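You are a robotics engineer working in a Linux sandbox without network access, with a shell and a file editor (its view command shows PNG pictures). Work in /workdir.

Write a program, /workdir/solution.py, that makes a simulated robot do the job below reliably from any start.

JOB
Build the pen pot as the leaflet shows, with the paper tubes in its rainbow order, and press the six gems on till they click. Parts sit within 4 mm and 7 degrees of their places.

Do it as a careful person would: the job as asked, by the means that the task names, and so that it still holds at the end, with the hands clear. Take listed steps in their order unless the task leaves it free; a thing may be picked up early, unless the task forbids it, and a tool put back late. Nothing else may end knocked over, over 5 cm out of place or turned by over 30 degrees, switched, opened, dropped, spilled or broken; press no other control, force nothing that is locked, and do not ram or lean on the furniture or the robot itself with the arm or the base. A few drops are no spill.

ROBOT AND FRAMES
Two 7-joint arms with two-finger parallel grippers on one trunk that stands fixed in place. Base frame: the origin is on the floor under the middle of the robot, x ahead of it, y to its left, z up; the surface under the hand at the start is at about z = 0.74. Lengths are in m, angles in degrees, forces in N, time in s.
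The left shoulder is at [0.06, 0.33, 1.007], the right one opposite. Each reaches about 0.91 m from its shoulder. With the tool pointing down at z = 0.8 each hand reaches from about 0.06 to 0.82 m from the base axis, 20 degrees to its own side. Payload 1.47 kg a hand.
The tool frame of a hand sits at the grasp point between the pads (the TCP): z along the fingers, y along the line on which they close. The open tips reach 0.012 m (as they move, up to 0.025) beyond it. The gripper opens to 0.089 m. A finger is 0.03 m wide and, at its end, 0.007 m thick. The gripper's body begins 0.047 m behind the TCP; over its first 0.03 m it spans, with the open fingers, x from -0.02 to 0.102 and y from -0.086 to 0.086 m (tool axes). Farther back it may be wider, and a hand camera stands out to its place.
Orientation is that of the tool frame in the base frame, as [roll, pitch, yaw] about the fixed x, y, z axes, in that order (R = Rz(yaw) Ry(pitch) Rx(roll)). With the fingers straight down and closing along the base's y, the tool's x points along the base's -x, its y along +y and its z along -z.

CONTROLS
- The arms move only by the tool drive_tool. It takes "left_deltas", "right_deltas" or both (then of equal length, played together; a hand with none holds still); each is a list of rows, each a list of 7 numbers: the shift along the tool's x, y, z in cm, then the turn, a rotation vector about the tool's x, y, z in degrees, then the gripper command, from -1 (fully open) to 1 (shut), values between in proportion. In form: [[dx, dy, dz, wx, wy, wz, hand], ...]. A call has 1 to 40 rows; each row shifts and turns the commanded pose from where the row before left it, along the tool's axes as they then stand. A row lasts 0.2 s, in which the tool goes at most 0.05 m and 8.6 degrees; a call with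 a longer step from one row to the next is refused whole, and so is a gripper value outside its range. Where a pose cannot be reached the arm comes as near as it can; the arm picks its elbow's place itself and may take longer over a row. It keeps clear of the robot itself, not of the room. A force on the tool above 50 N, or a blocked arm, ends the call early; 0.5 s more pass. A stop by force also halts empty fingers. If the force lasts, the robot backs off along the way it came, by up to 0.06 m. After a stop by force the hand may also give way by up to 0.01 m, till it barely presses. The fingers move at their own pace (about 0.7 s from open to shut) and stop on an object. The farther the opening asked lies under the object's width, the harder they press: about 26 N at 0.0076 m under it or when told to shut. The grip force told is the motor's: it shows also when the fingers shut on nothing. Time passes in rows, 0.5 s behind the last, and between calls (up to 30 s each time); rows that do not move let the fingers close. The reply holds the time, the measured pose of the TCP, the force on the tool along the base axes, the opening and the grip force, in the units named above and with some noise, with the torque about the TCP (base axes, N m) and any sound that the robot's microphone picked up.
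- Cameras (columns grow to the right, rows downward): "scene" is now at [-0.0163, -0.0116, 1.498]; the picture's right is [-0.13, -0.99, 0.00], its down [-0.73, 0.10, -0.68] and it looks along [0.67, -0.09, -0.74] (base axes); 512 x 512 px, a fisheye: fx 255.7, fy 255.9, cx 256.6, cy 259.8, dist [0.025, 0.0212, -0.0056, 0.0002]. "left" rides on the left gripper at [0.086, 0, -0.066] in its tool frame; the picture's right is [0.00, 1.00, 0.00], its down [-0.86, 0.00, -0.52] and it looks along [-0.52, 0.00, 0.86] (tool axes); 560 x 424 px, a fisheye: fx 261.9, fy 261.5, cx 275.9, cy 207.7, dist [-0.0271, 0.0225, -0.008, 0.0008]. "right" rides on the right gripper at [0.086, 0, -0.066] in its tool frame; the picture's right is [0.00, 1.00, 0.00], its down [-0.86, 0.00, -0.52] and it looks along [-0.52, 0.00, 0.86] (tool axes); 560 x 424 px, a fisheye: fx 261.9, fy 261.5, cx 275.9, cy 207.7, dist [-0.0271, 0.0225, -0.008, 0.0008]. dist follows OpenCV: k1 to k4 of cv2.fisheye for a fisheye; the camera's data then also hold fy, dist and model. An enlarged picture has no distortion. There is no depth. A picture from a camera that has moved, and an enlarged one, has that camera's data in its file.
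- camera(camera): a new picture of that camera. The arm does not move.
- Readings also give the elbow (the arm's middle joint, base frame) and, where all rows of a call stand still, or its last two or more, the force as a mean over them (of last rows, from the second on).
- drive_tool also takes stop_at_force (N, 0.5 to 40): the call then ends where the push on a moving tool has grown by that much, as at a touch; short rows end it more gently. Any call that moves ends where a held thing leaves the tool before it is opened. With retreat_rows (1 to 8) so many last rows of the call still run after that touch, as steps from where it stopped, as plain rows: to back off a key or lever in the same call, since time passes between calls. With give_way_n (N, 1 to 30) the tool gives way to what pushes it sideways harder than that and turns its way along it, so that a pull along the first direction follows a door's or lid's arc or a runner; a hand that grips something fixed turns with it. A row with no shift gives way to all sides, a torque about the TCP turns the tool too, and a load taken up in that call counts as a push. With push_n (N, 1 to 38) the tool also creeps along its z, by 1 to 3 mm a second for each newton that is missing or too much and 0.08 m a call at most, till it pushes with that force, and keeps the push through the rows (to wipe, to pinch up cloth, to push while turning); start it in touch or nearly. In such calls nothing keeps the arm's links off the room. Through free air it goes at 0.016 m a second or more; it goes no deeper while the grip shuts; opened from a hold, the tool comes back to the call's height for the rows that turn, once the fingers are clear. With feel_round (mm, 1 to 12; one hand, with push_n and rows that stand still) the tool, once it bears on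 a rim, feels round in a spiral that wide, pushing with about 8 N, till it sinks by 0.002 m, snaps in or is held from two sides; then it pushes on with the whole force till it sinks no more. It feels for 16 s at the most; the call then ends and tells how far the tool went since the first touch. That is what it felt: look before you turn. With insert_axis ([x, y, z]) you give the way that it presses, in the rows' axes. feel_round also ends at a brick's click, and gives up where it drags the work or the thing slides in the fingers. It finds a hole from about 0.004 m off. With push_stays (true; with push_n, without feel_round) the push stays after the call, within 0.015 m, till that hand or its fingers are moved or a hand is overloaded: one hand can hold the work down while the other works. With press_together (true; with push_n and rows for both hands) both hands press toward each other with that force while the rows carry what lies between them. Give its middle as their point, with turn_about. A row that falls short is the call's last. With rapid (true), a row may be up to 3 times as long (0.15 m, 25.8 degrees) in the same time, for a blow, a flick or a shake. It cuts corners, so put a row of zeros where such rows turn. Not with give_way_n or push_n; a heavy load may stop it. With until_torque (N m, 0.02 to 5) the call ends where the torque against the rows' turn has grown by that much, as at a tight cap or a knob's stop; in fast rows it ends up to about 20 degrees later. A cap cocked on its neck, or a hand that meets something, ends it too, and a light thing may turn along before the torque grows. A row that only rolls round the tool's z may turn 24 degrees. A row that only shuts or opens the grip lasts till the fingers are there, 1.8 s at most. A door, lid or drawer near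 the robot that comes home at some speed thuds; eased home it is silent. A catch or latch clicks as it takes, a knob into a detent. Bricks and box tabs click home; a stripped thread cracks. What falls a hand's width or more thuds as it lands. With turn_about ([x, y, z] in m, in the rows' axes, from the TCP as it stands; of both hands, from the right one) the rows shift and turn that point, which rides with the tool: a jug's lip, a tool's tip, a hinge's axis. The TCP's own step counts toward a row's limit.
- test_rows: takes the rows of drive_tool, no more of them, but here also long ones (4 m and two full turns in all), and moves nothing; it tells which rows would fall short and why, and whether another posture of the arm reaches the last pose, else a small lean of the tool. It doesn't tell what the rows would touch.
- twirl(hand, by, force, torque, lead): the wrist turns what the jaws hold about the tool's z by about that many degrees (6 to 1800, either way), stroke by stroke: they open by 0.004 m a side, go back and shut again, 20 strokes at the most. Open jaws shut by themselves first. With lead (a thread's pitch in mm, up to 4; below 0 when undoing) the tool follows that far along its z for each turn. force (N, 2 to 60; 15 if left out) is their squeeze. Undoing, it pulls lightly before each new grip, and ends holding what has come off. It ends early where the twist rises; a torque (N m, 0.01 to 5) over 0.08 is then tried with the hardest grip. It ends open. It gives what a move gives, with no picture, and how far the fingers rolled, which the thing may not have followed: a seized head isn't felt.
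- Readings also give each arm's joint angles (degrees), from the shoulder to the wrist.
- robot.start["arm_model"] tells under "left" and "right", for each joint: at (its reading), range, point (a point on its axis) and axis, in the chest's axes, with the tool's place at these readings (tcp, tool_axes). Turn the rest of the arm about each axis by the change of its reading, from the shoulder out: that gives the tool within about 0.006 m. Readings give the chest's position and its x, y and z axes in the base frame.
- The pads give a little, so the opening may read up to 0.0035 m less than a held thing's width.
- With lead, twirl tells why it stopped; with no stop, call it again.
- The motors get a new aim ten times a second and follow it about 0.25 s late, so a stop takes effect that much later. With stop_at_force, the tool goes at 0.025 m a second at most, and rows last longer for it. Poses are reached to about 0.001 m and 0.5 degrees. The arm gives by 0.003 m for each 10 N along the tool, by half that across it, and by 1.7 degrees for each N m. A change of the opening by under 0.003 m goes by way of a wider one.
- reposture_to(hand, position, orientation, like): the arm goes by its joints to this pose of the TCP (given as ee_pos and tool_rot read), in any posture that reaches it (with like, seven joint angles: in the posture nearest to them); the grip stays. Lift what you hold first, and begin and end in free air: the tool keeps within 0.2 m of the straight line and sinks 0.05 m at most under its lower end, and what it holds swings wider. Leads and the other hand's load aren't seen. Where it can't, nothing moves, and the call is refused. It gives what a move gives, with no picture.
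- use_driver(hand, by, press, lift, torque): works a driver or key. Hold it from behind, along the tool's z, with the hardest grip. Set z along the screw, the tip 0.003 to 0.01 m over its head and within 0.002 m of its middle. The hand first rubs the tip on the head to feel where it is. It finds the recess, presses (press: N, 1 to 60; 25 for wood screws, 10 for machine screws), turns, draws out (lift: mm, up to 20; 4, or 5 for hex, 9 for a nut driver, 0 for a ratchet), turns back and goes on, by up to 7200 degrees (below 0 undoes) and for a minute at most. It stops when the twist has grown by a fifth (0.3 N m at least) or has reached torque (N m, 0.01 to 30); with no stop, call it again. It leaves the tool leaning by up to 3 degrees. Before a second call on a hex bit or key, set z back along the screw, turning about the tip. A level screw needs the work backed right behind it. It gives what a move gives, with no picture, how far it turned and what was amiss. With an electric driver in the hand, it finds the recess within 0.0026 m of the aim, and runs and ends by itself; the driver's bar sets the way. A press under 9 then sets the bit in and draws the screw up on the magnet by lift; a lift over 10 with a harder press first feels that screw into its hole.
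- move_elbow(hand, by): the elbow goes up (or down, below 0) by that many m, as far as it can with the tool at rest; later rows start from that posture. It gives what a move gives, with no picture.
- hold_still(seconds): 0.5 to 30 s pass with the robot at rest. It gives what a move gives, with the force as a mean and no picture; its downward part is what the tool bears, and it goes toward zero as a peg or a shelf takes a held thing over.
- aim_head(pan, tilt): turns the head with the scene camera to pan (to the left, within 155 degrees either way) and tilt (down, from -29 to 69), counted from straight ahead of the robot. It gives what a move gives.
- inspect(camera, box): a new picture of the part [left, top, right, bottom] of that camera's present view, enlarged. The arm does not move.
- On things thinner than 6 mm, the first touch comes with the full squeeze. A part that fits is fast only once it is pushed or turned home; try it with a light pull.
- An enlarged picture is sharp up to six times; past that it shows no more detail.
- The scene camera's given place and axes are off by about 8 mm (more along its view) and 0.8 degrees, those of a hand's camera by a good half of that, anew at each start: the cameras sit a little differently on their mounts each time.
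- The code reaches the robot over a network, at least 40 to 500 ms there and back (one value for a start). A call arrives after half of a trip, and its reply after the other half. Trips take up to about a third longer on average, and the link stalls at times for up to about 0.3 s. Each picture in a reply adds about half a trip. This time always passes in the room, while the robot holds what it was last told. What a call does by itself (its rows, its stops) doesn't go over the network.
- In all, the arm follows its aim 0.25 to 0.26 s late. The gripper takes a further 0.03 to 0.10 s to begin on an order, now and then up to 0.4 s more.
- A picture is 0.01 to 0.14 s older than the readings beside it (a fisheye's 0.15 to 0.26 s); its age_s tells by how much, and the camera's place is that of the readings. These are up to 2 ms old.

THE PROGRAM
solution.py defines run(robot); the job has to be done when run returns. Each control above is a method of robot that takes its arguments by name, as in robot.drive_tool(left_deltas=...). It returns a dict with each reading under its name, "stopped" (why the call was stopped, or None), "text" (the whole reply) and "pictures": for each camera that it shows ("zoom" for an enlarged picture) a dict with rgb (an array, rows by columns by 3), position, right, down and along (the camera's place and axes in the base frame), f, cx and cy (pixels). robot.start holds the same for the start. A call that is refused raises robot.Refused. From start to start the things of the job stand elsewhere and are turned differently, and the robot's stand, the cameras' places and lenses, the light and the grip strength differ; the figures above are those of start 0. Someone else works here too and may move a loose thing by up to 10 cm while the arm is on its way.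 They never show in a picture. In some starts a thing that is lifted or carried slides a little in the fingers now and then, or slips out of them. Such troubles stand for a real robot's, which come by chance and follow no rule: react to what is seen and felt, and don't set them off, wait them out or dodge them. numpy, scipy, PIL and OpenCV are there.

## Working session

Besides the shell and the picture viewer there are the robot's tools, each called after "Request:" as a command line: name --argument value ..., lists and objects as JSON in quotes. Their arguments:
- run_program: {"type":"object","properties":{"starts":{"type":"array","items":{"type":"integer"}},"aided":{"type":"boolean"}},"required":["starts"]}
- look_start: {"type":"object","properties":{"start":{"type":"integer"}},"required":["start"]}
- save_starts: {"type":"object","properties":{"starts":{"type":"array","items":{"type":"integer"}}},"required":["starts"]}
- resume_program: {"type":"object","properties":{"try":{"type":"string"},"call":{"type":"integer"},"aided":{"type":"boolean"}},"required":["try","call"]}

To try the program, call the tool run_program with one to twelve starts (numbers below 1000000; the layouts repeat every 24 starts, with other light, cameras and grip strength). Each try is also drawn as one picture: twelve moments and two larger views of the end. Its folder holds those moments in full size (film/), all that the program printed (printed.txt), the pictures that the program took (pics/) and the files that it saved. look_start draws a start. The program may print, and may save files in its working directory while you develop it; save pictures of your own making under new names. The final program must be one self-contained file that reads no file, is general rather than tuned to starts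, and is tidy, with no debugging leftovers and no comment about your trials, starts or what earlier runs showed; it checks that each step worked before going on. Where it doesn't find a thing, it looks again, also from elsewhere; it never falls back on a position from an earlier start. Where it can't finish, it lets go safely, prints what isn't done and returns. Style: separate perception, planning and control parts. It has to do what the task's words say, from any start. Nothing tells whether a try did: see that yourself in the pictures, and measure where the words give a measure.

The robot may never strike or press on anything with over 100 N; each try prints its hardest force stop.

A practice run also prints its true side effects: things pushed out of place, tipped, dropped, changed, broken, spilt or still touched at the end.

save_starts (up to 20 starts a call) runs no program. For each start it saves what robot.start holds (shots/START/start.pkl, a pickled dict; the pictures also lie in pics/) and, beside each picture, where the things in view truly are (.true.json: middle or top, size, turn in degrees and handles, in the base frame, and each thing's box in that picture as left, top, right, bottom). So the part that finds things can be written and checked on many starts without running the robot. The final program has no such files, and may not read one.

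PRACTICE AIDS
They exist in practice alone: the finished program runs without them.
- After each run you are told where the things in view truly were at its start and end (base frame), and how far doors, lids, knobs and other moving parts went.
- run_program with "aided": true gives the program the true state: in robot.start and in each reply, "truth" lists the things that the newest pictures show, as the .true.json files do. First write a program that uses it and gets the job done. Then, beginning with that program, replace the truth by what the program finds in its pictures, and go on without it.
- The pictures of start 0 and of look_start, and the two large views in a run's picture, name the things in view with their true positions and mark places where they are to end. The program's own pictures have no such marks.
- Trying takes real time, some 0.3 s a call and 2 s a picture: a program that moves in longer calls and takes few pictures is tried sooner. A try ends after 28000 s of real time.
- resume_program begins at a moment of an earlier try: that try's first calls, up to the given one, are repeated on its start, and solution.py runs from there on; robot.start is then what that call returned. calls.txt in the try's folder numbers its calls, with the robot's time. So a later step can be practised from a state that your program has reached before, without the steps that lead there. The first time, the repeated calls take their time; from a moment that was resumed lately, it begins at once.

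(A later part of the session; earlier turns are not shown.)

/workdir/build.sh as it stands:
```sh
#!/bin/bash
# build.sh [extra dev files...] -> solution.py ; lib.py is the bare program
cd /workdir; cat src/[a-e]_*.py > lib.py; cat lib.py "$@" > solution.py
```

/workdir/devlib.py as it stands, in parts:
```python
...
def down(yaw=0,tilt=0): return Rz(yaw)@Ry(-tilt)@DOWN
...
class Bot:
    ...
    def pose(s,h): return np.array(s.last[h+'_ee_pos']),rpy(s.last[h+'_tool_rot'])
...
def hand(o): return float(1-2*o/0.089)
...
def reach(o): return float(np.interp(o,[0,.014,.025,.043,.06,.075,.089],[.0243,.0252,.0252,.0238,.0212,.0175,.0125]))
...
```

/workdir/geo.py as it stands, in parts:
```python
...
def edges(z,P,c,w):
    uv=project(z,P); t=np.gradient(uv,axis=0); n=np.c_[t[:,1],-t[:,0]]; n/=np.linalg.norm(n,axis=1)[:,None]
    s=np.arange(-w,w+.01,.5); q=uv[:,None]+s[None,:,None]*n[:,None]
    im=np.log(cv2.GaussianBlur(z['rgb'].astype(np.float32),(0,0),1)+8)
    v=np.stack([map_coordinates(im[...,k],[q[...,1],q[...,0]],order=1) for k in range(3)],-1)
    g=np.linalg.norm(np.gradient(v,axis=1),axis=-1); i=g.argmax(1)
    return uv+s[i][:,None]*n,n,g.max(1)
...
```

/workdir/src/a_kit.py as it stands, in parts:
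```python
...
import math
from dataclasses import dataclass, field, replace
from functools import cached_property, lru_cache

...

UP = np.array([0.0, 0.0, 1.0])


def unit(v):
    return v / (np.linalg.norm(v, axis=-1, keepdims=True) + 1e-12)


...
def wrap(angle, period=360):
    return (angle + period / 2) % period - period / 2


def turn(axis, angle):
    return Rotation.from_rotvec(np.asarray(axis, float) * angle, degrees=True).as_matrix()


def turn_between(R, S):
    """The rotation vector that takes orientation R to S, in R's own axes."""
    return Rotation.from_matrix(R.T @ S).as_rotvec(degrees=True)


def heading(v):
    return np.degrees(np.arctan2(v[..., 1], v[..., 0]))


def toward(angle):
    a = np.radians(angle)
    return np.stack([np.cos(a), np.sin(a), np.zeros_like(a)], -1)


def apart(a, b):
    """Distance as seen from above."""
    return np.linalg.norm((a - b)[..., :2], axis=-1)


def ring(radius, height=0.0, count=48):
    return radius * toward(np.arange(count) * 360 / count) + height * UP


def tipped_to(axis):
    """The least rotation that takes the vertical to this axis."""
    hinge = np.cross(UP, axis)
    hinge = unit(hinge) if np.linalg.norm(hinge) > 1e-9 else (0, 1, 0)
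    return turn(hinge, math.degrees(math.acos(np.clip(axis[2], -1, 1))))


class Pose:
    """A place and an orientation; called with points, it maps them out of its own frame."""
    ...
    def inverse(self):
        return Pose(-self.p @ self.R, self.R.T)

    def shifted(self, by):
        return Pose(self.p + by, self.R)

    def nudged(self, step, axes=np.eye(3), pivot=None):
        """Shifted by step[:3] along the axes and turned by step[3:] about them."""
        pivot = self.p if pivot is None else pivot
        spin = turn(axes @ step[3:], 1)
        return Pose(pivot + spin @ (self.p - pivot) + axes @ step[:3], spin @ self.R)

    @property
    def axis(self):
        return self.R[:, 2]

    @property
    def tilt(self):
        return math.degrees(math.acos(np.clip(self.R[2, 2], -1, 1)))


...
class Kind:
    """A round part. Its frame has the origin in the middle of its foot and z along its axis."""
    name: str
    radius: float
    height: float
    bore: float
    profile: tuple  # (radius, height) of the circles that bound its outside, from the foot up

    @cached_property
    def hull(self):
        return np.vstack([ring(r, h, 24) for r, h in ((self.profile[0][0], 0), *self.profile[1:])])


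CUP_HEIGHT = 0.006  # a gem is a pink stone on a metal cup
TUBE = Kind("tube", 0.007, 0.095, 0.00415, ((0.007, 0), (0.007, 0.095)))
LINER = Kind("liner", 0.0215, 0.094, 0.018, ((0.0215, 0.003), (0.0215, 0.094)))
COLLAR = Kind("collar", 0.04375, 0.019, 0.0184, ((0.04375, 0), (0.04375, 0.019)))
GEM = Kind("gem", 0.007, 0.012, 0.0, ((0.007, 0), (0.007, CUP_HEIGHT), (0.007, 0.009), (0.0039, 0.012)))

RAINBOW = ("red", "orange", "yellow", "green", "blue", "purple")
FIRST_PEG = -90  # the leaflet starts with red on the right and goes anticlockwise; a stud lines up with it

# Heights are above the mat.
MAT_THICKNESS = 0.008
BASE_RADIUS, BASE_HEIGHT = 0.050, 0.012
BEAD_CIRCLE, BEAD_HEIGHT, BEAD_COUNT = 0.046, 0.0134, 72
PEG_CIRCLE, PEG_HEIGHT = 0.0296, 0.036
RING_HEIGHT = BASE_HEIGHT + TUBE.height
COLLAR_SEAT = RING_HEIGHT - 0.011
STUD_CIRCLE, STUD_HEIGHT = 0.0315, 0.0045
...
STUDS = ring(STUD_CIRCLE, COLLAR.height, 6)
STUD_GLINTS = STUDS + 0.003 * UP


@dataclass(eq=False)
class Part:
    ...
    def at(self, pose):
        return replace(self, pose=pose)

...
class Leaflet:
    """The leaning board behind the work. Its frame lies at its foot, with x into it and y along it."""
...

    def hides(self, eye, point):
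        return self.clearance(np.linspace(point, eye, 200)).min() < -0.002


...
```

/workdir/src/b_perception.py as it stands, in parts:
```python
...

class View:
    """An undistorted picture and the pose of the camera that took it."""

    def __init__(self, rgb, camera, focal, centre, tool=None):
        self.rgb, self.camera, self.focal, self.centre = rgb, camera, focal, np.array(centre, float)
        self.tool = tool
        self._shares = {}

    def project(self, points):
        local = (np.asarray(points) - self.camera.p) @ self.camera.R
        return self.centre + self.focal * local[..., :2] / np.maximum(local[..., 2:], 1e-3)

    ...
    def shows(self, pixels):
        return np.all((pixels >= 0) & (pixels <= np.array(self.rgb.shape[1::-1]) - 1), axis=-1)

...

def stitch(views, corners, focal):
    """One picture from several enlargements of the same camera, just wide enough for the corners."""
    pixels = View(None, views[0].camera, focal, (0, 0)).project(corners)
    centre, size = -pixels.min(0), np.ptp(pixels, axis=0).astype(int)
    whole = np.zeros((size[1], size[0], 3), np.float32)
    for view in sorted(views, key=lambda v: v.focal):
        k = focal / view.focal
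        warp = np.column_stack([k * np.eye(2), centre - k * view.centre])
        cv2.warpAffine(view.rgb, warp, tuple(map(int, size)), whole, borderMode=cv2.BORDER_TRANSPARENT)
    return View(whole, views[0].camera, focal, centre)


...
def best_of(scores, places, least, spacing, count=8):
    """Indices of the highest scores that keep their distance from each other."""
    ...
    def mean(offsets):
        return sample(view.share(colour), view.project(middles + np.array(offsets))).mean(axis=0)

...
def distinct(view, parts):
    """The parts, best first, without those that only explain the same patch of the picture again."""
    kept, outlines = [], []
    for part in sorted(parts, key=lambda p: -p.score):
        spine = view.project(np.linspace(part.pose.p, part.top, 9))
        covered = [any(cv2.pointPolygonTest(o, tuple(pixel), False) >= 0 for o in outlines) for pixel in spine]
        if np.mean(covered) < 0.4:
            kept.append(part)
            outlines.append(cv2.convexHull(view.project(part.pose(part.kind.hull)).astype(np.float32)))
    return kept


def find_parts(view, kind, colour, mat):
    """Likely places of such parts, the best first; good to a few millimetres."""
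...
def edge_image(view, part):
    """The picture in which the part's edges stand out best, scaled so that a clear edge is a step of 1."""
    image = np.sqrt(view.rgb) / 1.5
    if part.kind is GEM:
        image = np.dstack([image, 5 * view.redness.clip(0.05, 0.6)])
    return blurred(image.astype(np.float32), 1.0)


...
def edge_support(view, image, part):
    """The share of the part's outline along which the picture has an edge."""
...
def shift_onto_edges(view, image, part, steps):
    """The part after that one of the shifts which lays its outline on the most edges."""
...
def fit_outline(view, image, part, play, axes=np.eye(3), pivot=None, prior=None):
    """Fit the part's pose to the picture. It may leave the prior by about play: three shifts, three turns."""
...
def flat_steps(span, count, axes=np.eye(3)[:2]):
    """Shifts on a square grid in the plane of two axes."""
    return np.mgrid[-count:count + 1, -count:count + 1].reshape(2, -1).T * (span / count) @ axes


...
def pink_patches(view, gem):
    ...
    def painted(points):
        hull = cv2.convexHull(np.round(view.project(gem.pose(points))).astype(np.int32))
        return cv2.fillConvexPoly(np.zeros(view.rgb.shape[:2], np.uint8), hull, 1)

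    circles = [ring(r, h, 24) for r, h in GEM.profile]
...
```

View /workdir/v/b.png

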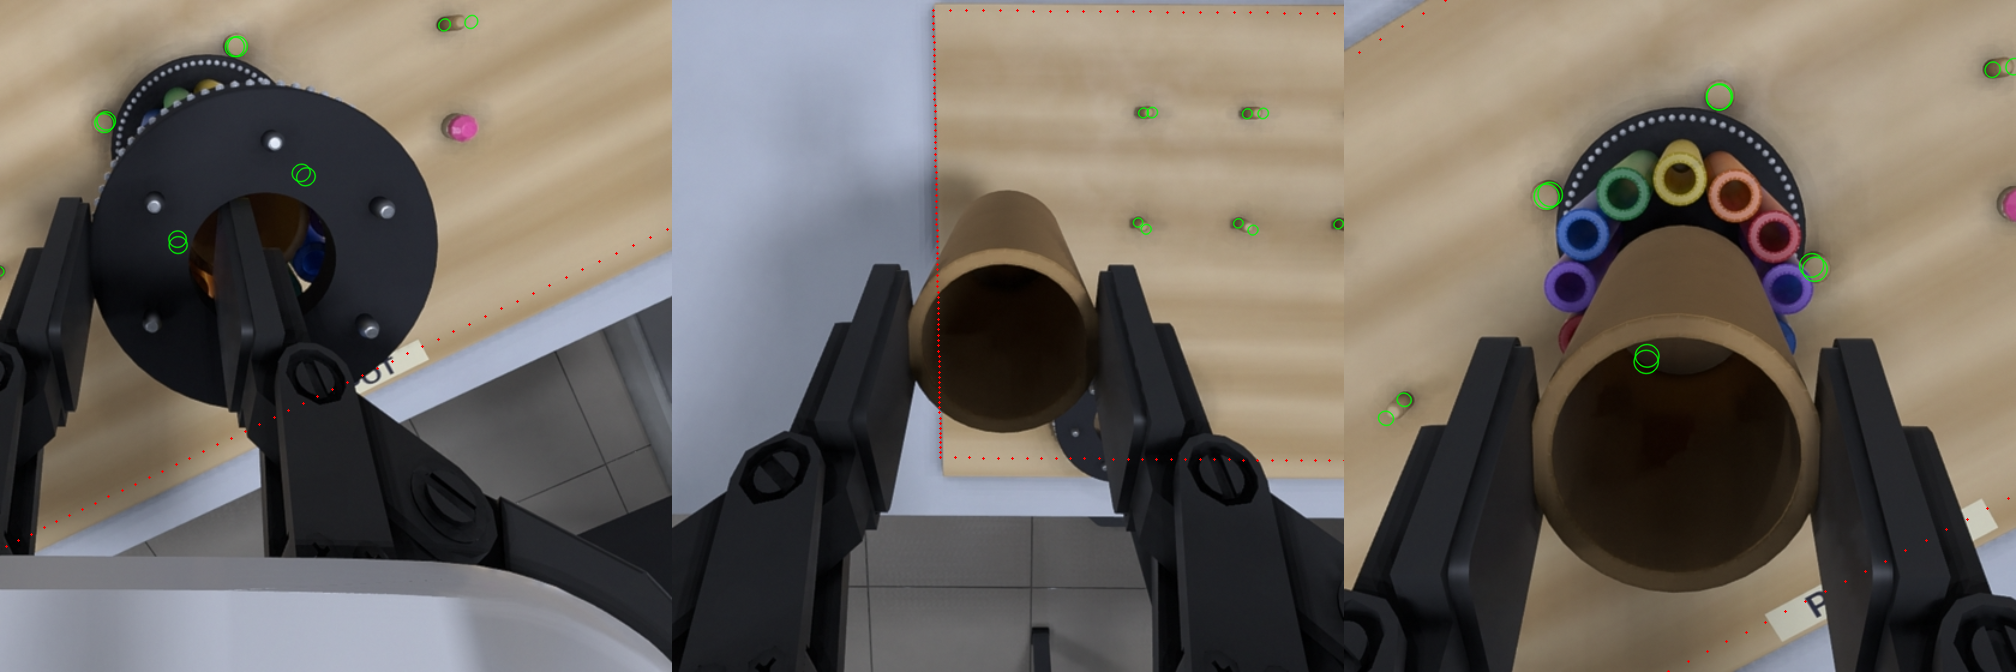

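```bash
cd /workdir && python - <<'E'
import re
s=open('src/a_kit.py').read()
s=s.replace("from dataclasses import dataclass, field, replace\nfrom functools import cached_property, lru_cache","from dataclasses import dataclass, replace\nfrom functools import cached_property, lru_cache\nfrom itertools import product")
s=s.replace('''UP = np.array([0.0, 0.0, 1.0])
''','''AHEAD, LEFT, UP = np.eye(3)
''')
s=s.replace('''def turn(axis, angle):
    return Rotation.from_rotvec(np.asarray(axis, float) * angle, degrees=True).as_matrix()
''','''def turn(axis, angle):
    return cv2.Rodrigues(np.radians(angle) * np.asarray(axis, float))[0]
''')
s=s.replace('''def tipped_to(axis):
    """The least rotation that takes the vertical to this axis."""
    hinge = np.cross(UP, axis)
    hinge = unit(hinge) if np.linalg.norm(hinge) > 1e-9 else (0, 1, 0)
    return turn(hinge, math.degrees(math.acos(np.clip(axis[2], -1, 1))))
''','''def angle_between(a, b):
    return math.degrees(math.acos(np.clip(unit(a) @ unit(b), -1, 1)))


def tipped_to(axis):
    """The least rotation that takes the vertical to this axis."""
    return turn(toward(heading(axis) + 90), angle_between(axis, UP))
''')
s=s.replace('''        return math.degrees(math.acos(np.clip(self.R[2, 2], -1, 1)))
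''','''        return angle_between(self.axis, UP)
''')
s=s.replace('''        return np.vstack([ring(r, h, 24) for r, h in ((self.profile[0][0], 0), *self.profile[1:])])
''','''        return np.vstack([ring(r, h, 24) for r, h in ((self.profile[0][0], 0), *self.profile[1:])])

    @cached_property
    def shell(self):
        """Points all over its wall and top."""
        wall = [(self.radius, h) for h in np.linspace(0, self.height, 2 + int(self.height / 0.012))]
        top = [(r, self.height) for r in np.arange(self.bore, self.radius - 0.004, 0.008)]
        return np.vstack([ring(r, h, 6 + int(r / 0.0015)) for r, h in wall + top])
''')
s=s.replace('''GEM = Kind("gem", 0.007, 0.012, 0.0, ((0.007, 0), (0.007, CUP_HEIGHT), (0.007, 0.009), (0.0039, 0.012)))
''','''GEM = Kind("gem", 0.007, 0.012, 0.0, ((0.007, 0), (0.007, CUP_HEIGHT), (0.007, 0.009), (0.0039, 0.012)))
STORE_PEG = Kind("peg", 0.0035, 0.020, 0.0, ((0.0035, 0), (0.0035, 0.020)))
''')
s=s.replace('''# Heights are above the mat.
MAT_THICKNESS = 0.008
''','''STEPS = [(TUBE, colour) for colour in RAINBOW * 2] + [(LINER, "brown"), (COLLAR, "black")] + [(GEM, "pink")] * 6

# Heights are above the mat; dowels hold the base in its place on it.
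MAT_THICKNESS, MAT_BOUNDS = 0.008, np.array([(-0.19, -0.40), (0.13, 0.40)])
''')
s=s.replace('FIRST_PEG = -90  # the leaflet starts with red on the right and goes anticlockwise; a stud lines up with it\n\nSTEPS','FIRST_PEG = -90  # the leaflet starts with red on the right and goes anticlockwise; a stud lines up with it\nSTEPS')
s=s.replace('''STUD_GLINTS = STUDS + 0.003 * UP
''','''STUD_GLINTS = STUDS + 0.003 * UP
BASE_SHELL = np.vstack([ring(BASE_RADIUS, BASE_HEIGHT), ring(PEG_CIRCLE + 0.004, PEG_HEIGHT),
                        *(dowel + ring(0.005, 0.009, 8) for dowel in ring(0.056, 0, 8)[1::2])])
''')
s=s.replace('''    def hides(self, eye, point):
        return self.clearance(np.linspace(point, eye, 200)).min() < -0.002
''','''    @property
    def corners(self):
        return self.foot([(z * self.SLOPE, y * self.half_width, z) for y in (-1, 1) for z in (0.01, self.HEIGHT)])
''')
s=s.replace('''    @property
    def lowest(self):
        return self.pose(self.kind.hull)[:, 2].min()
''','''    @property
    def hull(self):
        return self.pose(self.kind.hull)

    @property
    def lowest(self):
        return self.hull[:, 2].min()
''')
open('src/a_kit.py','w').write(s)

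s=open('src/b_perception.py').read()
s=s.replace('''        self.tool = tool
        self._shares = {}
''','''        self.tool = tool
        self.screens = []
        self._shares = {}
''')
s=s.replace('''    @cached_property
    def hsv(self):''','''    def silhouette(self, points):
        return cv2.convexHull(np.round(self.project(points)).clip(-30000, 30000).astype(np.int32))

    def without(self, things):
        """The view with these sets of points painted over in grey."""
        view = View(self.rgb.copy(), self.camera, self.focal, self.centre, self.tool)
        view.screens = [self.silhouette(points) for points in things]
        for screen in view.screens:
            cv2.fillConvexPoly(view.rgb, screen, (128, 128, 128))
        return view

    def has_in_sight(self, part, others):
        """Whether the part lies in the picture, with neither a screen nor one of the others before it."""
        distance = np.linalg.norm(part.top - self.camera.p)
        screens = self.screens + [self.silhouette(other.hull) for other in others
                                  if other is not part and np.linalg.norm(other.top - self.camera.p) < distance]
        pixels = self.project(part.hull[::3])
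        hidden = [any(covers(screen, pixel) for screen in screens) for pixel in pixels]
        return self.shows(pixels).all() and np.mean(hidden) < 0.2

    @cached_property
    def hsv(self):''')
s=s.replace('''class View:
''','''def covers(polygon, pixel):
    return cv2.pointPolygonTest(polygon, tuple(pixel), False) >= 0


class View:
''')
s=s.replace('''        covered = [any(cv2.pointPolygonTest(o, tuple(pixel), False) >= 0 for o in outlines) for pixel in spine]
        if np.mean(covered) < 0.4:
            kept.append(part)
            outlines.append(cv2.convexHull(view.project(part.pose(part.kind.hull)).astype(np.float32)))
''','''        if np.mean([any(covers(polygon, pixel) for polygon in outlines) for pixel in spine]) < 0.4:
            kept.append(part)
            outlines.append(view.silhouette(part.hull))
''')
s=s.replace('''        hull = cv2.convexHull(np.round(view.project(gem.pose(points))).astype(np.int32))
        return cv2.fillConvexPoly(np.zeros(view.rgb.shape[:2], np.uint8), hull, 1)
''','''        return cv2.fillConvexPoly(np.zeros(view.rgb.shape[:2], np.uint8), view.silhouette(gem.pose(points)), 1)
''')
s=s.replace('''def stitch(views, corners, focal):''','''def fisheye_pixels(lens, camera, points):
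    """Where the points lie in the plain picture of a camera with this lens."""
    local = camera.inverse()(points)
    off_axis = np.hypot(local[:, 0], local[:, 1]) + 1e-9
    angle = np.arctan2(off_axis, local[:, 2])
    radius = angle * np.polyval([*lens["dist"][::-1], 1], angle ** 2)
    return local[:, :2] * (radius / off_axis)[:, None] * (lens["f"], lens["fy"]) + (lens["cx"], lens["cy"])


def stitch(views, corners, focal):''')
s+='''

def measure_held(view, part, pivot):
    """A part between the fingers. It may have slid along the pads, or turned about the pivot between them."""
    axes, image = view.tool.R, edge_image(view, part)
    spin = 2 if part.kind is COLLAR else 0.3
    firm = fit_outline(view, image, part, [0.001, 0.0005, 0.0003, spin, max(spin, 0.7), spin], axes, pivot)
    angles = np.linspace(-1, 1, 13) * (30 if part.kind is GEM else 9)
    steps = flat_steps(0.008, 10, axes.T[::2])
    trials = [shift_onto_edges(view, image, part.at(part.pose.nudged(np.r_[0, 0, 0, 0, angle, 0], axes, pivot)), steps)
              for angle in angles]
    trials.sort(key=lambda trial: -edge_support(view, image, trial))
    slid = max((fit_outline(view, image, trial, [0.005, 0.0005, 0.005, spin, 10, spin], axes, pivot, part.pose)
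                for trial in trials[:3]), key=lambda trial: trial.score)
    return slid if slid.score > firm.score + 0.06 else firm
'''
open('src/b_perception.py','w').write(s)
E
cat > src/c_planning.py <<'E'

# ======================================================================================================
# Planning
# ======================================================================================================

# ----------------------------------------- What is known so far ---------------------------------------

class Bench:
    """The work: where the base and the leaflet stand, what is built and what still lies about."""

    def __init__(self, base, leaflet):
        self.base, self.leaflet = base, leaflet
        self.built, self.loose, self.pegs = [], [], []
        self.blanks = []  # guesses that a close look did not bear out

    @property
    def mat(self):
        return self.base.p[2]

    @property
    def steps_left(self):
        return STEPS[len(self.built):]

    @property
    def ceiling(self):
        """Hands and loads travel above this height."""
        return self.mat + 0.02 + max([RING_HEIGHT] + [part.top[2] - self.mat for part in self.built])

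    @property
    def pot(self):
        return np.vstack([self.base(ring(BASE_RADIUS + 0.003, z)) for z in (0, BASE_HEIGHT)]
                         + [self.base(BASE_SHELL)] + [part.hull for part in self.built])

    def floor(self, points, margin=0.0):
        """The height of the mat or of the table under each point."""
        local = self.base.inverse()(points)[..., :2]
        on_mat = np.all((local > MAT_BOUNDS[0] - margin) & (local < MAT_BOUNDS[1] + margin), axis=-1)
        return self.mat - MAT_THICKNESS * ~on_mat

    def seat(self, step):
        """Where the part of this step belongs."""
        kind = STEPS[step][0]
        if kind is TUBE:
            return self.base @ Pose(PEG_CIRCLE * toward(FIRST_PEG + 30 * step) + BASE_HEIGHT * UP)
        if kind is LINER:
            return self.base @ Pose(BASE_HEIGHT * UP)
        if kind is COLLAR:
            return self.base @ Pose(COLLAR_SEAT * UP, turn(UP, FIRST_PEG))
        return Pose(self.collar.pose(STUDS[step - STEPS.index((GEM, "pink"))]))

    @property
    def collar(self):
        step = STEPS.index((COLLAR, "black"))
        return self.built[step] if step < len(self.built) else Part(COLLAR, "black", self.seat(step))

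    def finished(self):
        """The bench as it will be with the pot built up to the collar and the tubes' store empty."""
        bench = Bench(self.base, self.leaflet)
        bench.built = [Part(*STEPS[step], self.seat(step)) for step in range(STEPS.index((GEM, "pink")))]
        bench.loose = [part for part in self.loose if part.kind is GEM]
        bench.pegs = self.pegs + [Part(STORE_PEG, "", part.pose) for part in self.loose if part.kind is TUBE]
        return bench

    def obstacles(self, without=None):
        """Points on everything that stands on the mat or the table."""
        parts = [part for part in self.built + self.loose + self.pegs if part is not without]
        studs = [part.pose(STUDS + STUD_HEIGHT * UP) for part in parts if part.kind is COLLAR]
        return np.vstack([self.base(BASE_SHELL), *studs] + [part.pose(part.kind.shell) for part in parts])

    def free_spots(self, part):
        """Places on the mat before the base with room round them, the roomiest first."""
        spots = self.base([(x, y, 0) for x in (-0.13, -0.09) for y in np.arange(-0.3, 0.31, 0.05)])
        room = apart(spots[:, None], self.obstacles(part)).min(axis=1)
        worth = np.minimum(room, 0.09) - 0.05 * apart(spots, self.base.p) - 0.02 * apart(spots, part.middle)
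        return spots[best_of(worth, spots, 0.01 + part.kind.radius, 0.08, 3)]

    def known(self, kind, colour):
        return [part for part in self.loose if (part.kind, part.colour) == (kind, colour)]

    def revise(self, old, new=None):
        self.loose = [part for part in self.loose if part is not old] + [new] * (new is not None)

    def notice(self, view, screens=()):
        """Bring the list of loose parts up to date with a picture. Screens are things that block the view."""
        view = view.without([self.pot, self.leaflet.corners, *screens])
        loose = []
        for kind, colour in dict.fromkeys(self.steps_left):
            unseen = [part for part in self.known(kind, colour) if not view.has_in_sight(part, self.loose)]
            settled = unseen + [part for part in self.blanks if (part.kind, part.colour) == (kind, colour)]
            found = [self.on_its_floor(view, part) for part in find_parts(view, kind, colour, self.mat)]
            found = [part for part in found if self.within_bounds(part)
                     and all(apart(part.middle, other.middle) > kind.radius + 0.007 for other in settled)]
            loose += sorted(unseen + found, key=lambda part: -part.score)[:self.steps_left.count((kind, colour))]
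        self.loose = loose

    def on_its_floor(self, view, part):
        ray = part.middle - view.camera.p
        return part.at(part.pose.shifted(ray * (self.floor(part.middle) - self.mat) / ray[2]))

    def within_bounds(self, part):
        x, y, _ = self.base.inverse()(part.middle)
        return -0.25 < x < 0.3 and abs(y) < 0.6 and self.leaflet.clearance(part.middle) > -0.01


# ------------------------------------------- Hands and arms -------------------------------------------

SHOULDERS = {"left": np.array([0.06, 0.33, 1.007]), "right": np.array([0.06, -0.33, 1.007])}
UPPER_ARM, FOREARM, WRIST_OFFSET, HAND_LENGTH = 0.298, 0.351, 0.076, 0.247
LONGEST_STRETCH = 0.635
FINGER = 0.015  # half its width
WIDE_OPEN = 0.089


def attitude(bearing, lean):
    """Fingers down, with the camera's side toward the bearing and the tips leaning that way."""
    return turn(UP, bearing) @ turn(LEFT, -lean) * (1, -1, -1)


def twist_of(side, tool):
    """How far the hand's bearing is from the direction in which the arm reaches out."""
    return wrap(heading(tool.R[:, 1]) + 90 - heading(tool.p - SHOULDERS[side]))


def tip_reach(opening):
    """How far the fingertips stand out beyond the TCP."""
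    return float(np.interp(opening, [0.025, 0.043, 0.06, 0.075, WIDE_OPEN], [0.0252, 0.0238, 0.0212, 0.0175, 0.0125]))


@lru_cache
def hand_boxes(opening):
    """The hand as boxes in the tool frame, each by its limits in x, y and z: fingertips first, wrist last."""
    tip, gap = tip_reach(opening), opening / 2
    finger = [(0.007, -0.013, 0), (0.016, -0.040, -0.013), (0.030, -0.055, -0.040)]
    boxes = [[(-FINGER, FINGER), sorted((side * gap, side * (gap + thick))), (tip + back, tip + front)]
             for thick, back, front in finger for side in (-1, 1)]
    knuckles = max(gap + 0.046, 0.057)
    return np.array(boxes + [
        [(-0.027, 0.027), (-knuckles, knuckles), (-0.080, tip - 0.052)],
        [(-0.060, 0.043), (-0.056, 0.056), (-0.140, -0.073)],
        [(0.060, 0.111), (-0.019, 0.019), (-0.100, -0.049)],
        [(-0.048, 0.048), (-0.053, 0.053), (-0.290, -0.140)]])


@lru_cache
def hand_corners(opening):
    return np.array([list(product(*box)) for box in hand_boxes(opening)])


def wrist_of(side, tool):
    joint = tool.p - HAND_LENGTH * tool.axis
    outward = joint - SHOULDERS[side]
    return joint - WRIST_OFFSET * unit(outward - (outward @ tool.axis) * tool.axis)


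def stretch_of(side, tool):
    return np.linalg.norm(wrist_of(side, tool) - SHOULDERS[side])


def excess(value, limit, scale):
    return (max(value - limit, 0) / scale) ** 2


def strain(side, tool):
    """How awkward this pose is for the arm; infinite where it is out of reach."""
    wrist = wrist_of(side, tool)
    stretch, twist = np.linalg.norm(wrist - SHOULDERS[side]), abs(twist_of(side, tool))
    if not 0.24 < stretch < LONGEST_STRETCH or twist > 128 or wrist[0] < 0.2:
        return math.inf
    at_wrist = math.acos((FOREARM ** 2 + stretch ** 2 - UPPER_ARM ** 2) / (2 * FOREARM * stretch))
    bend = angle_between(wrist - SHOULDERS[side], tool.axis) - math.degrees(at_wrist) - 13
    return excess(stretch, 0.58, 0.04) + excess(-stretch, -0.34, 0.06) + excess(-bend, -25, 12) + (twist / 100) ** 2


def clearance(bench, side, tool, opening, points):
    """The gap between the hand and the nearest of the points, the leaflet and the floor."""
    corners, boxes = tool(hand_corners(opening)), hand_boxes(opening)
    over_floor = corners[..., 2] - bench.floor(corners, 0.002)
    if over_floor[:2].min() < 0.001:
        return 0.0
    local = tool.inverse()(points[apart(points, tool.p) < 0.2])[:, None]
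    outside = np.maximum(np.maximum(boxes[..., 0] - local, local - boxes[..., 1]), 0)
    wrist = wrist_of(side, tool)
    return min(math.sqrt(np.sum(outside ** 2, axis=-1).min(initial=1)), over_floor[6:].min(),
               bench.leaflet.clearance(corners).min() - 0.005, wrist[2] - bench.mat - 0.07,
               np.linalg.norm(points - wrist, axis=1).min() - 0.07)


def cruising(bench, tool, opening, load=None):
    """The pose raised, where need be, until the hand and its load are above everything on the table."""
    lowest = tool(hand_corners(opening))[..., 2].min()
    if load:
        lowest = min(lowest, load.at(tool @ load.pose).lowest)
    return tool.shifted(max(bench.ceiling - lowest, 0) * UP)


def drawn_in(bench, side, tool, opening):
    """The pose brought back toward the shoulder until it is within reach and clear of the leaflet."""
    back = 0.005 * toward(heading(SHOULDERS[side] - tool.p))
    for _ in range(60):
        if (stretch_of(side, tool) < LONGEST_STRETCH
                and bench.leaflet.clearance(tool(hand_corners(opening))).min() > 0.008):
            break
        tool = tool.shifted(back)
    return tool


def crossing(bench, side, start, end, opening, load):
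    """Poses that lead from one pose to another over everything, without winding up the wrist."""
    bearings = [twist_of(side, pose) + heading(pose.p - SHOULDERS[side]) for pose in (start, end)]
    first, last = (turn(UP, -bearing) @ pose.R for bearing, pose in zip(bearings, (start, end)))
    leaning = turn_between(first, last)
    angle = math.hypot(bearings[1] - bearings[0], np.linalg.norm(leaning))
    count = math.ceil(max(np.linalg.norm(end.p - start.p) / 0.04, angle / 7.5, 1))
    poses = [Pose(start.p + s * (end.p - start.p), turn(UP, np.interp(s, (0, 1), bearings)) @ first @ turn(leaning, s))
             for s in np.arange(1, count) / count]
    return [drawn_in(bench, side, cruising(bench, pose, opening, load), opening) for pose in poses] + [end]


def viewpoint(bench, side, mount, target, twist=0, lean=25, drop=0.0):
    """A pose of the open hand from which its camera sees the target; as far below the ceiling as is safe."""
    R = attitude(heading(target - SHOULDERS[side]) + twist, lean)
    points = bench.obstacles()
    for depth in np.linspace(drop, 0, 1 + round(drop / 0.02)):
        tool = cruising(bench, Pose(target, R), WIDE_OPEN).shifted(-depth * UP)
        camera = tool @ mount
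        aimed_at = camera.p + camera.axis * (target[2] - camera.p[2]) / camera.axis[2]
        tool = drawn_in(bench, side, tool.shifted(target - aimed_at), WIDE_OPEN)
        if clearance(bench, side, tool, WIDE_OPEN, points) > 0.025:
            break
    return tool


def nearer_side(point):
    return "left" if point[1] > 0 else "right"


# ----------------------------------------------- Grips ------------------------------------------------

@dataclass(frozen=True)
class Hold:
    """How a kind of part is held."""
    level: float  # the height on the standing part from which the pads bear downward
    depth: float  # how far the fingers reach below that level
    width: float  # the opening when it is held
    wide: float  # the opening to take it
    loose: float  # the opening to let go of it
    aside: float = 0.0  # from the TCP to the part's axis, along the line on which the fingers close


HOLDS = {
    TUBE: Hold(TUBE.height, 0.012, 0.014, 0.034, 0.022),
    LINER: Hold(LINER.height, 0.013, 0.0425, 0.064, 0.056),
    COLLAR: Hold(COLLAR.height, 0.0135, 0.0335, 0.046, 0.046, 0.0264),  # by its wall, one finger in the bore
    GEM: Hold(0.009, 0.007, 0.014, 0.028, 0.022),
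}


@dataclass
class Move:
    side: str
    pick: Pose
    cost: float


def pad_point(lean, depth, centred, opening):
    """The point between the pads that lies this far above their lowest corner, well inside their edges."""
    sin, cos = abs(math.sin(math.radians(lean))), math.cos(math.radians(lean))
    slope = max(sin / cos, 1e-6)
    if centred:
        along = (min(2 * FINGER * cos, depth / slope) - depth * slope) / 2
    else:
        along = np.clip(0.3 * depth / slope, 0.003, FINGER * cos)
    x = along * cos + depth * sin - FINGER
    return np.array([x if lean >= 0 else -x, 0, tip_reach(opening) - depth * cos + along * sin])


def squared_up(part):
    """The part in a frame that suits the planner: quite upright, or with a level y axis where it lies."""
    if not part.stands:
        return part.at(Pose(part.pose.p, turn(UP, heading(part.pose.axis)) @ turn(LEFT, part.pose.tilt)))
    if part.kind is COLLAR:
        return part
    held = np.array([0, 0, HOLDS[part.kind].level])
    R = tipped_to(part.pose.axis) if part.pose.tilt > 4 else np.eye(3)
    return part.at(Pose(part.pose(held) - R @ held, R))


def picks(part):
    """Poses in which a hand may take the part, each with a measure of how little it is liked."""
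    kind, hold = part.kind, HOLDS[part.kind]
    if part.stands:
        frame, held = tipped_to(part.pose.axis), part.pose((0, 0, hold.level))
        for bearing, lean, aside in product(range(-180, 180, 15), range(-24, 37, 6), {hold.aside, -hold.aside}):
            depth = min(hold.depth, 0.007 + abs(lean) / 3000) if kind is COLLAR else hold.depth
            R = frame @ attitude(bearing, lean)
            pad = pad_point(lean, depth, kind is COLLAR, hold.width) + aside * LEFT
            yield Pose(held - R @ pad, R), ((lean - 8) / 20) ** 2
    elif kind is not COLLAR:
        held = part.pose((0, 0, max(hold.level - 0.015, hold.level / 2)))
        depth = min(held[2] - part.lowest - 0.002, hold.depth)
        for flip, lean in product((0, 180), range(-40, 56, 5)):
            R = attitude(heading(part.pose.axis) + flip, lean)
            yield Pose(held - R @ pad_point(lean, depth, True, hold.width), R), (lean / 60) ** 2


def spins(kind, pose):
    """The poses in which such a part looks the same as in this one."""
    return [pose @ Pose(R=turn(UP, angle)) for angle in range(0, 360, 60 if kind is COLLAR else 15)]


def resting_poses(bench, part):
    """Poses just over free spots of the mat. A fallen gem is righted in stages, and falls the last of each."""
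    tilt = 0 if part.stands or part.kind is not GEM else 90 if part.pose.tilt > 110 else 22
    poses = [Pose(spot, turn(UP, angle) @ turn(LEFT, tilt))
             for spot in bench.free_spots(part) for angle in range(0, 360, 15 if part.stands else 10)]
    return [pose.shifted((bench.mat + 0.001 - part.at(pose).lowest) * UP) for pose in poses]


class Judge:
    """Rates poses of a hand that takes a part or puts it down."""

    def __init__(self, bench, kind, without):
        self.bench, self.kind, self.points, self.costs = bench, kind, bench.obstacles(without), {}

    def cost(self, side, tool, opening, grip):
        key = side, opening, *np.round(tool.p, 4), *np.round(tool.R[:, :2].ravel(), 3)
        if key not in self.costs:
            cost = strain(side, tool)
            if cost < math.inf:
                cost = max(cost, strain(side, cruising(self.bench, tool, opening, Part(self.kind, "", grip))))
            if cost < math.inf:
                gap = clearance(self.bench, side, tool, opening, self.points)
                cost += excess(-gap, -0.012, 0.004) if gap > 0.0015 else math.inf
            self.costs[key] = cost
        return self.costs[key]

    def best_goal(self, side, tool, grip, goals):
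        """The cost and the goal to which a hand that is at tool can best bring its load."""
        places = [goal @ grip.inverse() for goal in goals]
        costs = [self.cost(side, place, HOLDS[self.kind].loose, grip) + angle_between(place.R[:, 1], tool.R[:, 1]) / 150
                 for place in places]
        return min(zip(costs, goals), key=lambda pair: pair[0], default=(math.inf, None))


def plan_move(bench, part, goals, hands):
    """The easiest way to take the part to one of the goals with one grip, or None.

    hands gives the present pose of each hand.
    """
    judge, part, wide = Judge(bench, part.kind, part), squared_up(part), HOLDS[part.kind].wide
    options = []
    for (pick, dislike), (side, tool) in product(picks(part), hands.items()):
        cost = judge.cost(side, pick, wide, pick.inverse() @ part.pose)
        if cost < math.inf:
            way = apart(pick.p, tool.p) / 0.5 + np.linalg.norm(turn_between(tool.R, pick.R)) / 100
            options.append(Move(side, pick, cost + dislike + way))
    best = None
    for move in sorted(options, key=lambda move: move.cost):
        if best and move.cost > best.cost - 0.3:
            break
        cost = move.cost + judge.best_goal(move.side, move.pick, move.pick.inverse() @ part.pose, goals)[0]
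        if cost < (best.cost if best else math.inf):
            best = replace(move, cost=cost)
    return best
E
cat > test_plan.py <<'E'
from tl import *
import json
def world(s):
    t=json.load(open(f'shots/{s}/pics/000_scene.true.json'))['things']
    tb=np.array([x['centre'] for x in t if x['name']=='paper tube']); b=np.array([tb[:,0].min()+.005,(tb[:,1].max()+tb[:,1].min())/2,.748])
    B=Bench(Pose(b),Leaflet(Pose(b+[.175,0,-.008]),.23)); n=0
    for x in t:
        k={'paper tube':TUBE,'card liner':LINER,'stud collar':COLLAR,'press-on gem':GEM}[x['name']]
        col={LINER:'brown',COLLAR:'black',GEM:'pink'}.get(k) or RAINBOW[n//2]; n+=k is TUBE
        B.loose.append(Part(k,col,Pose([*x['centre'][:2],x['foot_top_z'][0]],turn(UP,x['yaw'])),1))
    return B
H={s:Pose([.26,k*.45,1.1],attitude(-15*k,20)) for s,k in(('left',1),('right',-1))}
def desc(side,p): return f'{side[0]}{twist_of(side,p):.0f}/{np.degrees(np.arcsin(p.R[2,0])):.0f}'
if __name__=='__main__':
  for s in map(int,sys.argv[1:]):
    B=world(s); out=[]; T=[]; hands=dict(H)
    for step,(k,c) in enumerate(STEPS):
        ps=sorted(B.known(k,c),key=lambda p:p.pose.p[1])
        if not ps: ps=[Part(GEM,'pink',Pose(B.base([-.1,-.3+.1*(step-14),0])))]; B.loose+=ps
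        p=ps[0]; goals=spins(k,B.seat(step).shifted(UP*(.0165 if k in(TUBE,LINER) else 0))); t=time.time()
        m=plan_move(B,p,goals,hands); T.append(time.time()-t)
        if m:
            g=m.pick.inverse()@squared_up(p).pose; cost,goal=Judge(B,k,p).best_goal(m.side,m.pick,g,goals); pl=goal@g.inverse()
            out.append(f'{k.name[0]}:{desc(m.side,m.pick)}>{twist_of(m.side,pl):.0f}({m.cost:.1f})'); hands=dict(H); hands[m.side]=pl
        else: out.append(k.name+':NONE')
        B.revise(p); B.built.append(p.at(B.seat(step)))
        if k is TUBE: B.pegs.append(Part(STORE_PEG,'',p.pose))
    print(s,B.base.p*1000,' '.join(out),'time',np.round([np.mean(T),max(T)],1))
E
./build.sh && python test_plan.py 0 1 3 5 6 10 11
```

```text
0 [ 695. -105.  748.] t:r7/12>-2(1.1) t:r13/24>-2(2.3) t:r19/24>28(2.7) t:r38/30>57(2.9) t:r13/18>-35(2.8) t:r-11/18>-36(1.4) t:l5/24>3(2.3) t:l-7/30>19(1.9) t:l-2/24>20(2.6) t:l3/24>36(4.4) t:r-0/18>41(3.2) t:l-31/30>-8(3.9) l:l-38/30>-11(6.1) c:l-6/24>-9(3.2) g:r25/6>13(6.7) g:r19/12>-3(6.1) g:r2/12>25(6.4) g:r37/24>38(7.6) g:r-1/6>-7(6.5) g:r-24/6>-19(6.5) time [0.4 1.4]
1 [645. -55. 748.] t:r2/12>-8(1.0) t:r9/18>-8(2.4) t:r15/18>22(2.8) t:r33/24>51(2.6) t:r8/18>-56(2.6) t:r-31/18>-57(1.4) t:l2/12>16(1.3) t:l6/18>32(0.8) t:l10/18>49(1.4) t:l31/18>50(2.1) t:r-6/18>35(2.8) t:l-34/24>-9(3.1) l:l-27/18>3(4.8) c:l-20/12>-9(3.1) g:l-53/24>-25(6.6) g:l-41/18>-27(6.4) g:l-0/12>16(6.6) g:l-7/18>1(8.2) g:l15/12>-12(6.2) g:l-24/12>-9(6.1) time [0.7 2.5]
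3 [695.  45. 748.] t:r-5/18>-14(1.7) t:r1/24>-13(2.4) t:r36/30>17(3.0) t:r42/36>46(4.0) t:l8/36>-38(4.3) t:r7/24>-17(3.9) t:l-8/12>7(1.2) t:l-3/18>23(0.9) t:l1/18>39(1.3) t:l22/18>56(1.8) t:l43/18>57(2.9) t:l32/24>-19(3.1) l:l-23/12>-6(4.5) c:l-3/12>16(2.2) g:r13/18>-13(6.6) g:l10/24>-36(8.2) g:l-9/12>7(6.6) g:l-17/18>-8(8.3) g:l4/12>-21(6.2) g:l-36/12>-19(6.0) time [0.6 1.9]
5 [695.  45. 748.] t:r-5/18>-14(1.7) t:r1/24>-13(2.4) t:r36/30>17(3.0) t:r42/36>46(4.0) t:l8/36>-38(4.3) t:r7/24>-17(3.9) t:l-8/12>7(1.2) t:l-3/18>23(0.9) t:l1/18>39(1.3) t:l22/18>56(1.8) t:l28/24>-49(3.1) t:l-44/24>-19(2.9) l:l-17/12>-6(4.3) c:l-8/12>17(2.2) g:l33/24>-34(6.6) gem:NONE g:l-9/12>7(6.5) g:l-17/18>-8(8.3) g:l4/12>-21(6.2) g:l-36/12>-19(6.0) time [0.6 1.9]
6 [595.  45. 748.] t:r-9/12>-18(1.1) t:r-1/18>-18(2.4) t:r4/18>12(2.8) t:r24/24>42(2.4) t:l13/18>-35(2.5) t:r5/18>-36(2.0) t:l-6/12>11(0.9) t:l-1/12>42(0.7) t:l17/12>58(1.3) t:l38/18>75(1.8) t:l61/12>91(2.5) t:l47/24>-14(3.5) l:l-40/6>-2(4.6) c:l-17/12>12(2.6) gem:NONE g:l6/6>-2(6.3) g:l12/12>11(5.9) g:l79/30>71(8.5) g:l23/6>28(6.5) g:l11/6>31(6.2) time [0.9 2.5]
10 [ 545. -105.  748.] t:r5/12>-7(0.8) t:r13/-6>-7(1.8) t:r20/-12>22(1.9) t:r36/-12>51(1.9) t:r13/12>-71(2.6) t:r-41/12>-72(1.4) t:l11/12>25(1.1) t:l13/12>56(0.9) t:l32/18>58(1.6) t:l38/18>74(2.0) t:r-7/12>36(2.5) t:r14/12>37(2.6) l:r5/6>5(4.0) c:r-14/12>12(2.1) g:r21/18>-7(6.5) g:r-8/-6>-22(6.8) g:r-18/-6>-25(6.5) g:r-75/24>32(8.4) g:r20/6>32(6.4) g:r12/6>36(6.2) time [0.9 2.3]
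11 [595.  -5. 748.] t:r-4/12>-14(1.0) t:r4/18>-14(2.4) t:r39/24>16(2.8) t:r28/24>45(2.4) t:r17/18>-62(2.5) t:r-35/18>-63(1.4) t:l-1/12>15(1.0) t:l3/12>46(0.8) t:l21/12>63(1.4) t:l43/12>64(1.9) t:l51/12>80(2.5) t:l37/24>-10(3.3) l:l-15/24>-13(4.5) c:l2/-0>-20(2.6) g:r-99/-24>-119(13.7) g:l-8/18>-28(6.8) g:l-15/12>-45(6.0) g:l83/30>75(9.2) g:l29/6>32(6.6) g:l17/6>35(6.2) time [0.8 2.2]
```

```bash
cd /workdir && ls -la src && python - <<'E'
s=open('src/c_planning.py').read()
old='''    local = tool.inverse()(points[apart(points, tool.p) < 0.2])[:, None]
'''
new='''    near = (apart(points, tool.p) < 0.2) & (points[:, 2] > corners[..., 2].min() - 0.0015)
    local = tool.inverse()(points[near])[:, None]
'''
assert old in s
open('src/c_planning.py','w').write(s.replace(old,new))
E
./build.sh && python test_plan.py 1 5 11
cat > test_held.py <<'E'
from tl import *
L={n:pickle.load(open(f'runs/{n}_start1/log.pkl','rb')) for n in('006','012','013','014')}
print([(i,l[0]) for i,l in enumerate(L['006'])])
E
python test_held.py; cat t4.py | head -40; cat t5.py | head -5
```

```text
total 68
drwxr-xr-x 2 agent agent  4096 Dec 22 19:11 .
drwxr-xr-x 8 agent agent  4096 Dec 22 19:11 ..
-rw-r--r-- 1 agent agent  7260 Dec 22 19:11 a_kit.py
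-rw-r--r-- 1 agent agent 29875 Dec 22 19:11 b_perception.py
-rw-r--r-- 1 agent agent 17225 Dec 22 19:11 c_planning.py
1 [645. -55. 748.] t:r2/12>-8(1.0) t:r9/12>-8(0.4) t:r15/12>-8(0.6) t:r3/12>-9(0.3) t:r8/12>-10(0.5) t:r15/12>-12(0.7) t:l2/12>16(1.2) t:l6/12>17(0.6) t:l-5/12>19(0.6) t:l0/12>20(0.5) t:l8/12>6(0.5) t:l-19/12>6(1.1) l:l-27/12>3(1.2) c:l-20/-0>52(2.7) g:l-38/18>-25(1.9) g:r-20/12>-8(1.3) g:r-5/12>50(1.5) g:r-75/30>-58(4.2) g:r-8/12>2(1.3) g:r1/6>35(4.7) time [0.4 1. ]
5 [695.  45. 748.] t:r-5/18>-14(1.7) t:r1/24>-13(1.2) t:r21/24>1(1.7) t:r12/24>1(1.7) t:r15/24>-1(2.0) t:r22/24>-2(2.0) t:l-8/12>7(1.1) t:l-3/18>8(0.7) t:l-14/18>9(0.8) t:l-9/18>10(0.7) t:l-2/12>11(0.4) t:l-14/12>12(0.9) l:l-2/12>9(0.7) c:l22/-0>48(2.1) g:l33/18>-4(1.7) gem:NONE g:l6/18>7(3.3) g:l-17/18>-8(3.5) g:l4/12>54(1.5) g:l9/6>26(4.9) time [0.4 1.6]
11 [595.  -5. 748.] t:r-4/12>-14(1.0) t:r4/12>-14(0.4) t:r9/12>-14(0.6) t:r-2/12>-15(0.3) t:r2/12>-16(0.5) t:r10/12>-18(0.7) t:l-1/12>15(1.0) t:l3/12>16(0.3) t:l-9/12>17(0.6) t:l-3/12>19(0.5) t:l5/12>20(0.4) t:l-8/12>20(0.7) l:l15/24>17(1.1) c:l17/-0>-5(1.0) g:r-99/-24>-89(9.1) g:l-8/12>47(1.9) g:l15/12>-60(1.9) g:r-82/30>-64(4.6) g:r-14/12>-4(1.3) g:l-13/-0>-25(4.1) time [0.5 1.2]
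[(0, 'pre'), (1, 'held'), (2, 'lifted'), (3, 'over'), (4, 'let go'), (5, 'pre'), (6, 'held'), (7, 'lifted'), (8, 'over'), (9, 'let go'), (10, 'pre'), (11, 'held'), (12, 'lifted'), (13, 'over'), (14, 'let go')]
def run(robot):
    b=Bot(robot)
    for h,s in(('left',1),('right',-1)):
        r=repost(b,h,[0.33,s*0.42,1.1],ori(0,0))
    h='right'; B=np.array([0.645,-0.0547])
    for k,(xy,t) in enumerate((((0.71,-0.195),0),((0.64,-0.195),0),((0.64,-0.26),25))):
        R=ori(0,t); xy=np.array(xy)
        off=R@np.array([-0.008 if t else 0,0,0.0252])   # tip point on tube axis
        top=lambda xy,z: np.r_[xy,z-0.011]-off
        b.move(h,top(xy,0.90),R,hand(0.04)); b.move(h,top(xy,0.87),R); still(b)
        shot(b,h,[*xy,0.82],70,'pre')
        b.move(h,top(xy,0.843),R,step=0.01); brief(b,h,'at')
        b.move(h,g=1); brief(b,h,'shut'); still(b); brief(b,h,'shut')
        shot(b,h,[*xy,0.80],90,'held')
        r=b.move(h,d=[0,0,0.03],step=0.005); brief(b,h,'lift')
        b.move(h,top(xy,0.96),R); still(b)
        shot(b,h,[*xy,0.92],90,'lifted')
        a=np.radians(-90+30*k); peg=B+0.0296*np.array([np.cos(a),np.sin(a)])
        b.move(h,top(peg,0.96),R); b.move(h,top(peg,0.885),R); b.move(h,top(peg,0.882),R); still(b); brief(b,h,'over'); print(top(peg,0.882))
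        shot(b,h,[*peg,0.82],90,'over')
        for z in (0.877,0.873,0.870):
            r=b.move(h,top(peg,z),R,step=0.002,stop_at_force=4); brief(b,h,'in'); print(sound(r))
        r=b.move(h,g=hand(0.022)); print(sound(r)); still(b); brief(b,h,'open')
        shot(b,h,[*peg,0.82],90,'let go')
        b.move(h,top(peg,0.89),R); b.move(h,np.r_[peg,0.875+0.0243],ori(0,0),g=1); still(b)
        r=b.move(h,np.r_[peg,0.850+0.0243],ori(0,0),step=0.002,stop_at_force=8); brief(b,h,'push'); print(sound(r))
        b.move(h,np.r_[peg,0.92],ori(0,0))
    pickle.dump(b.log,open('log.pkl','wb'))
def run(robot):
    robot.start.setdefault('pictures',{})
    b=Bot(robot); b.grip['right']=1
    B=np.array([0.645,-0.0547])
    L=[('right',(0.71,-0.26)),('right',(0.71,-0.325)),('right',(0.64,-0.325)),('left',(0.64,0.15)),('left',(0.71,0.15)),('left',(0.71,0.085)),('left',(0.64,0.085)),('left',(0.71,0.215)),('left',(0.64,0.215))]
```

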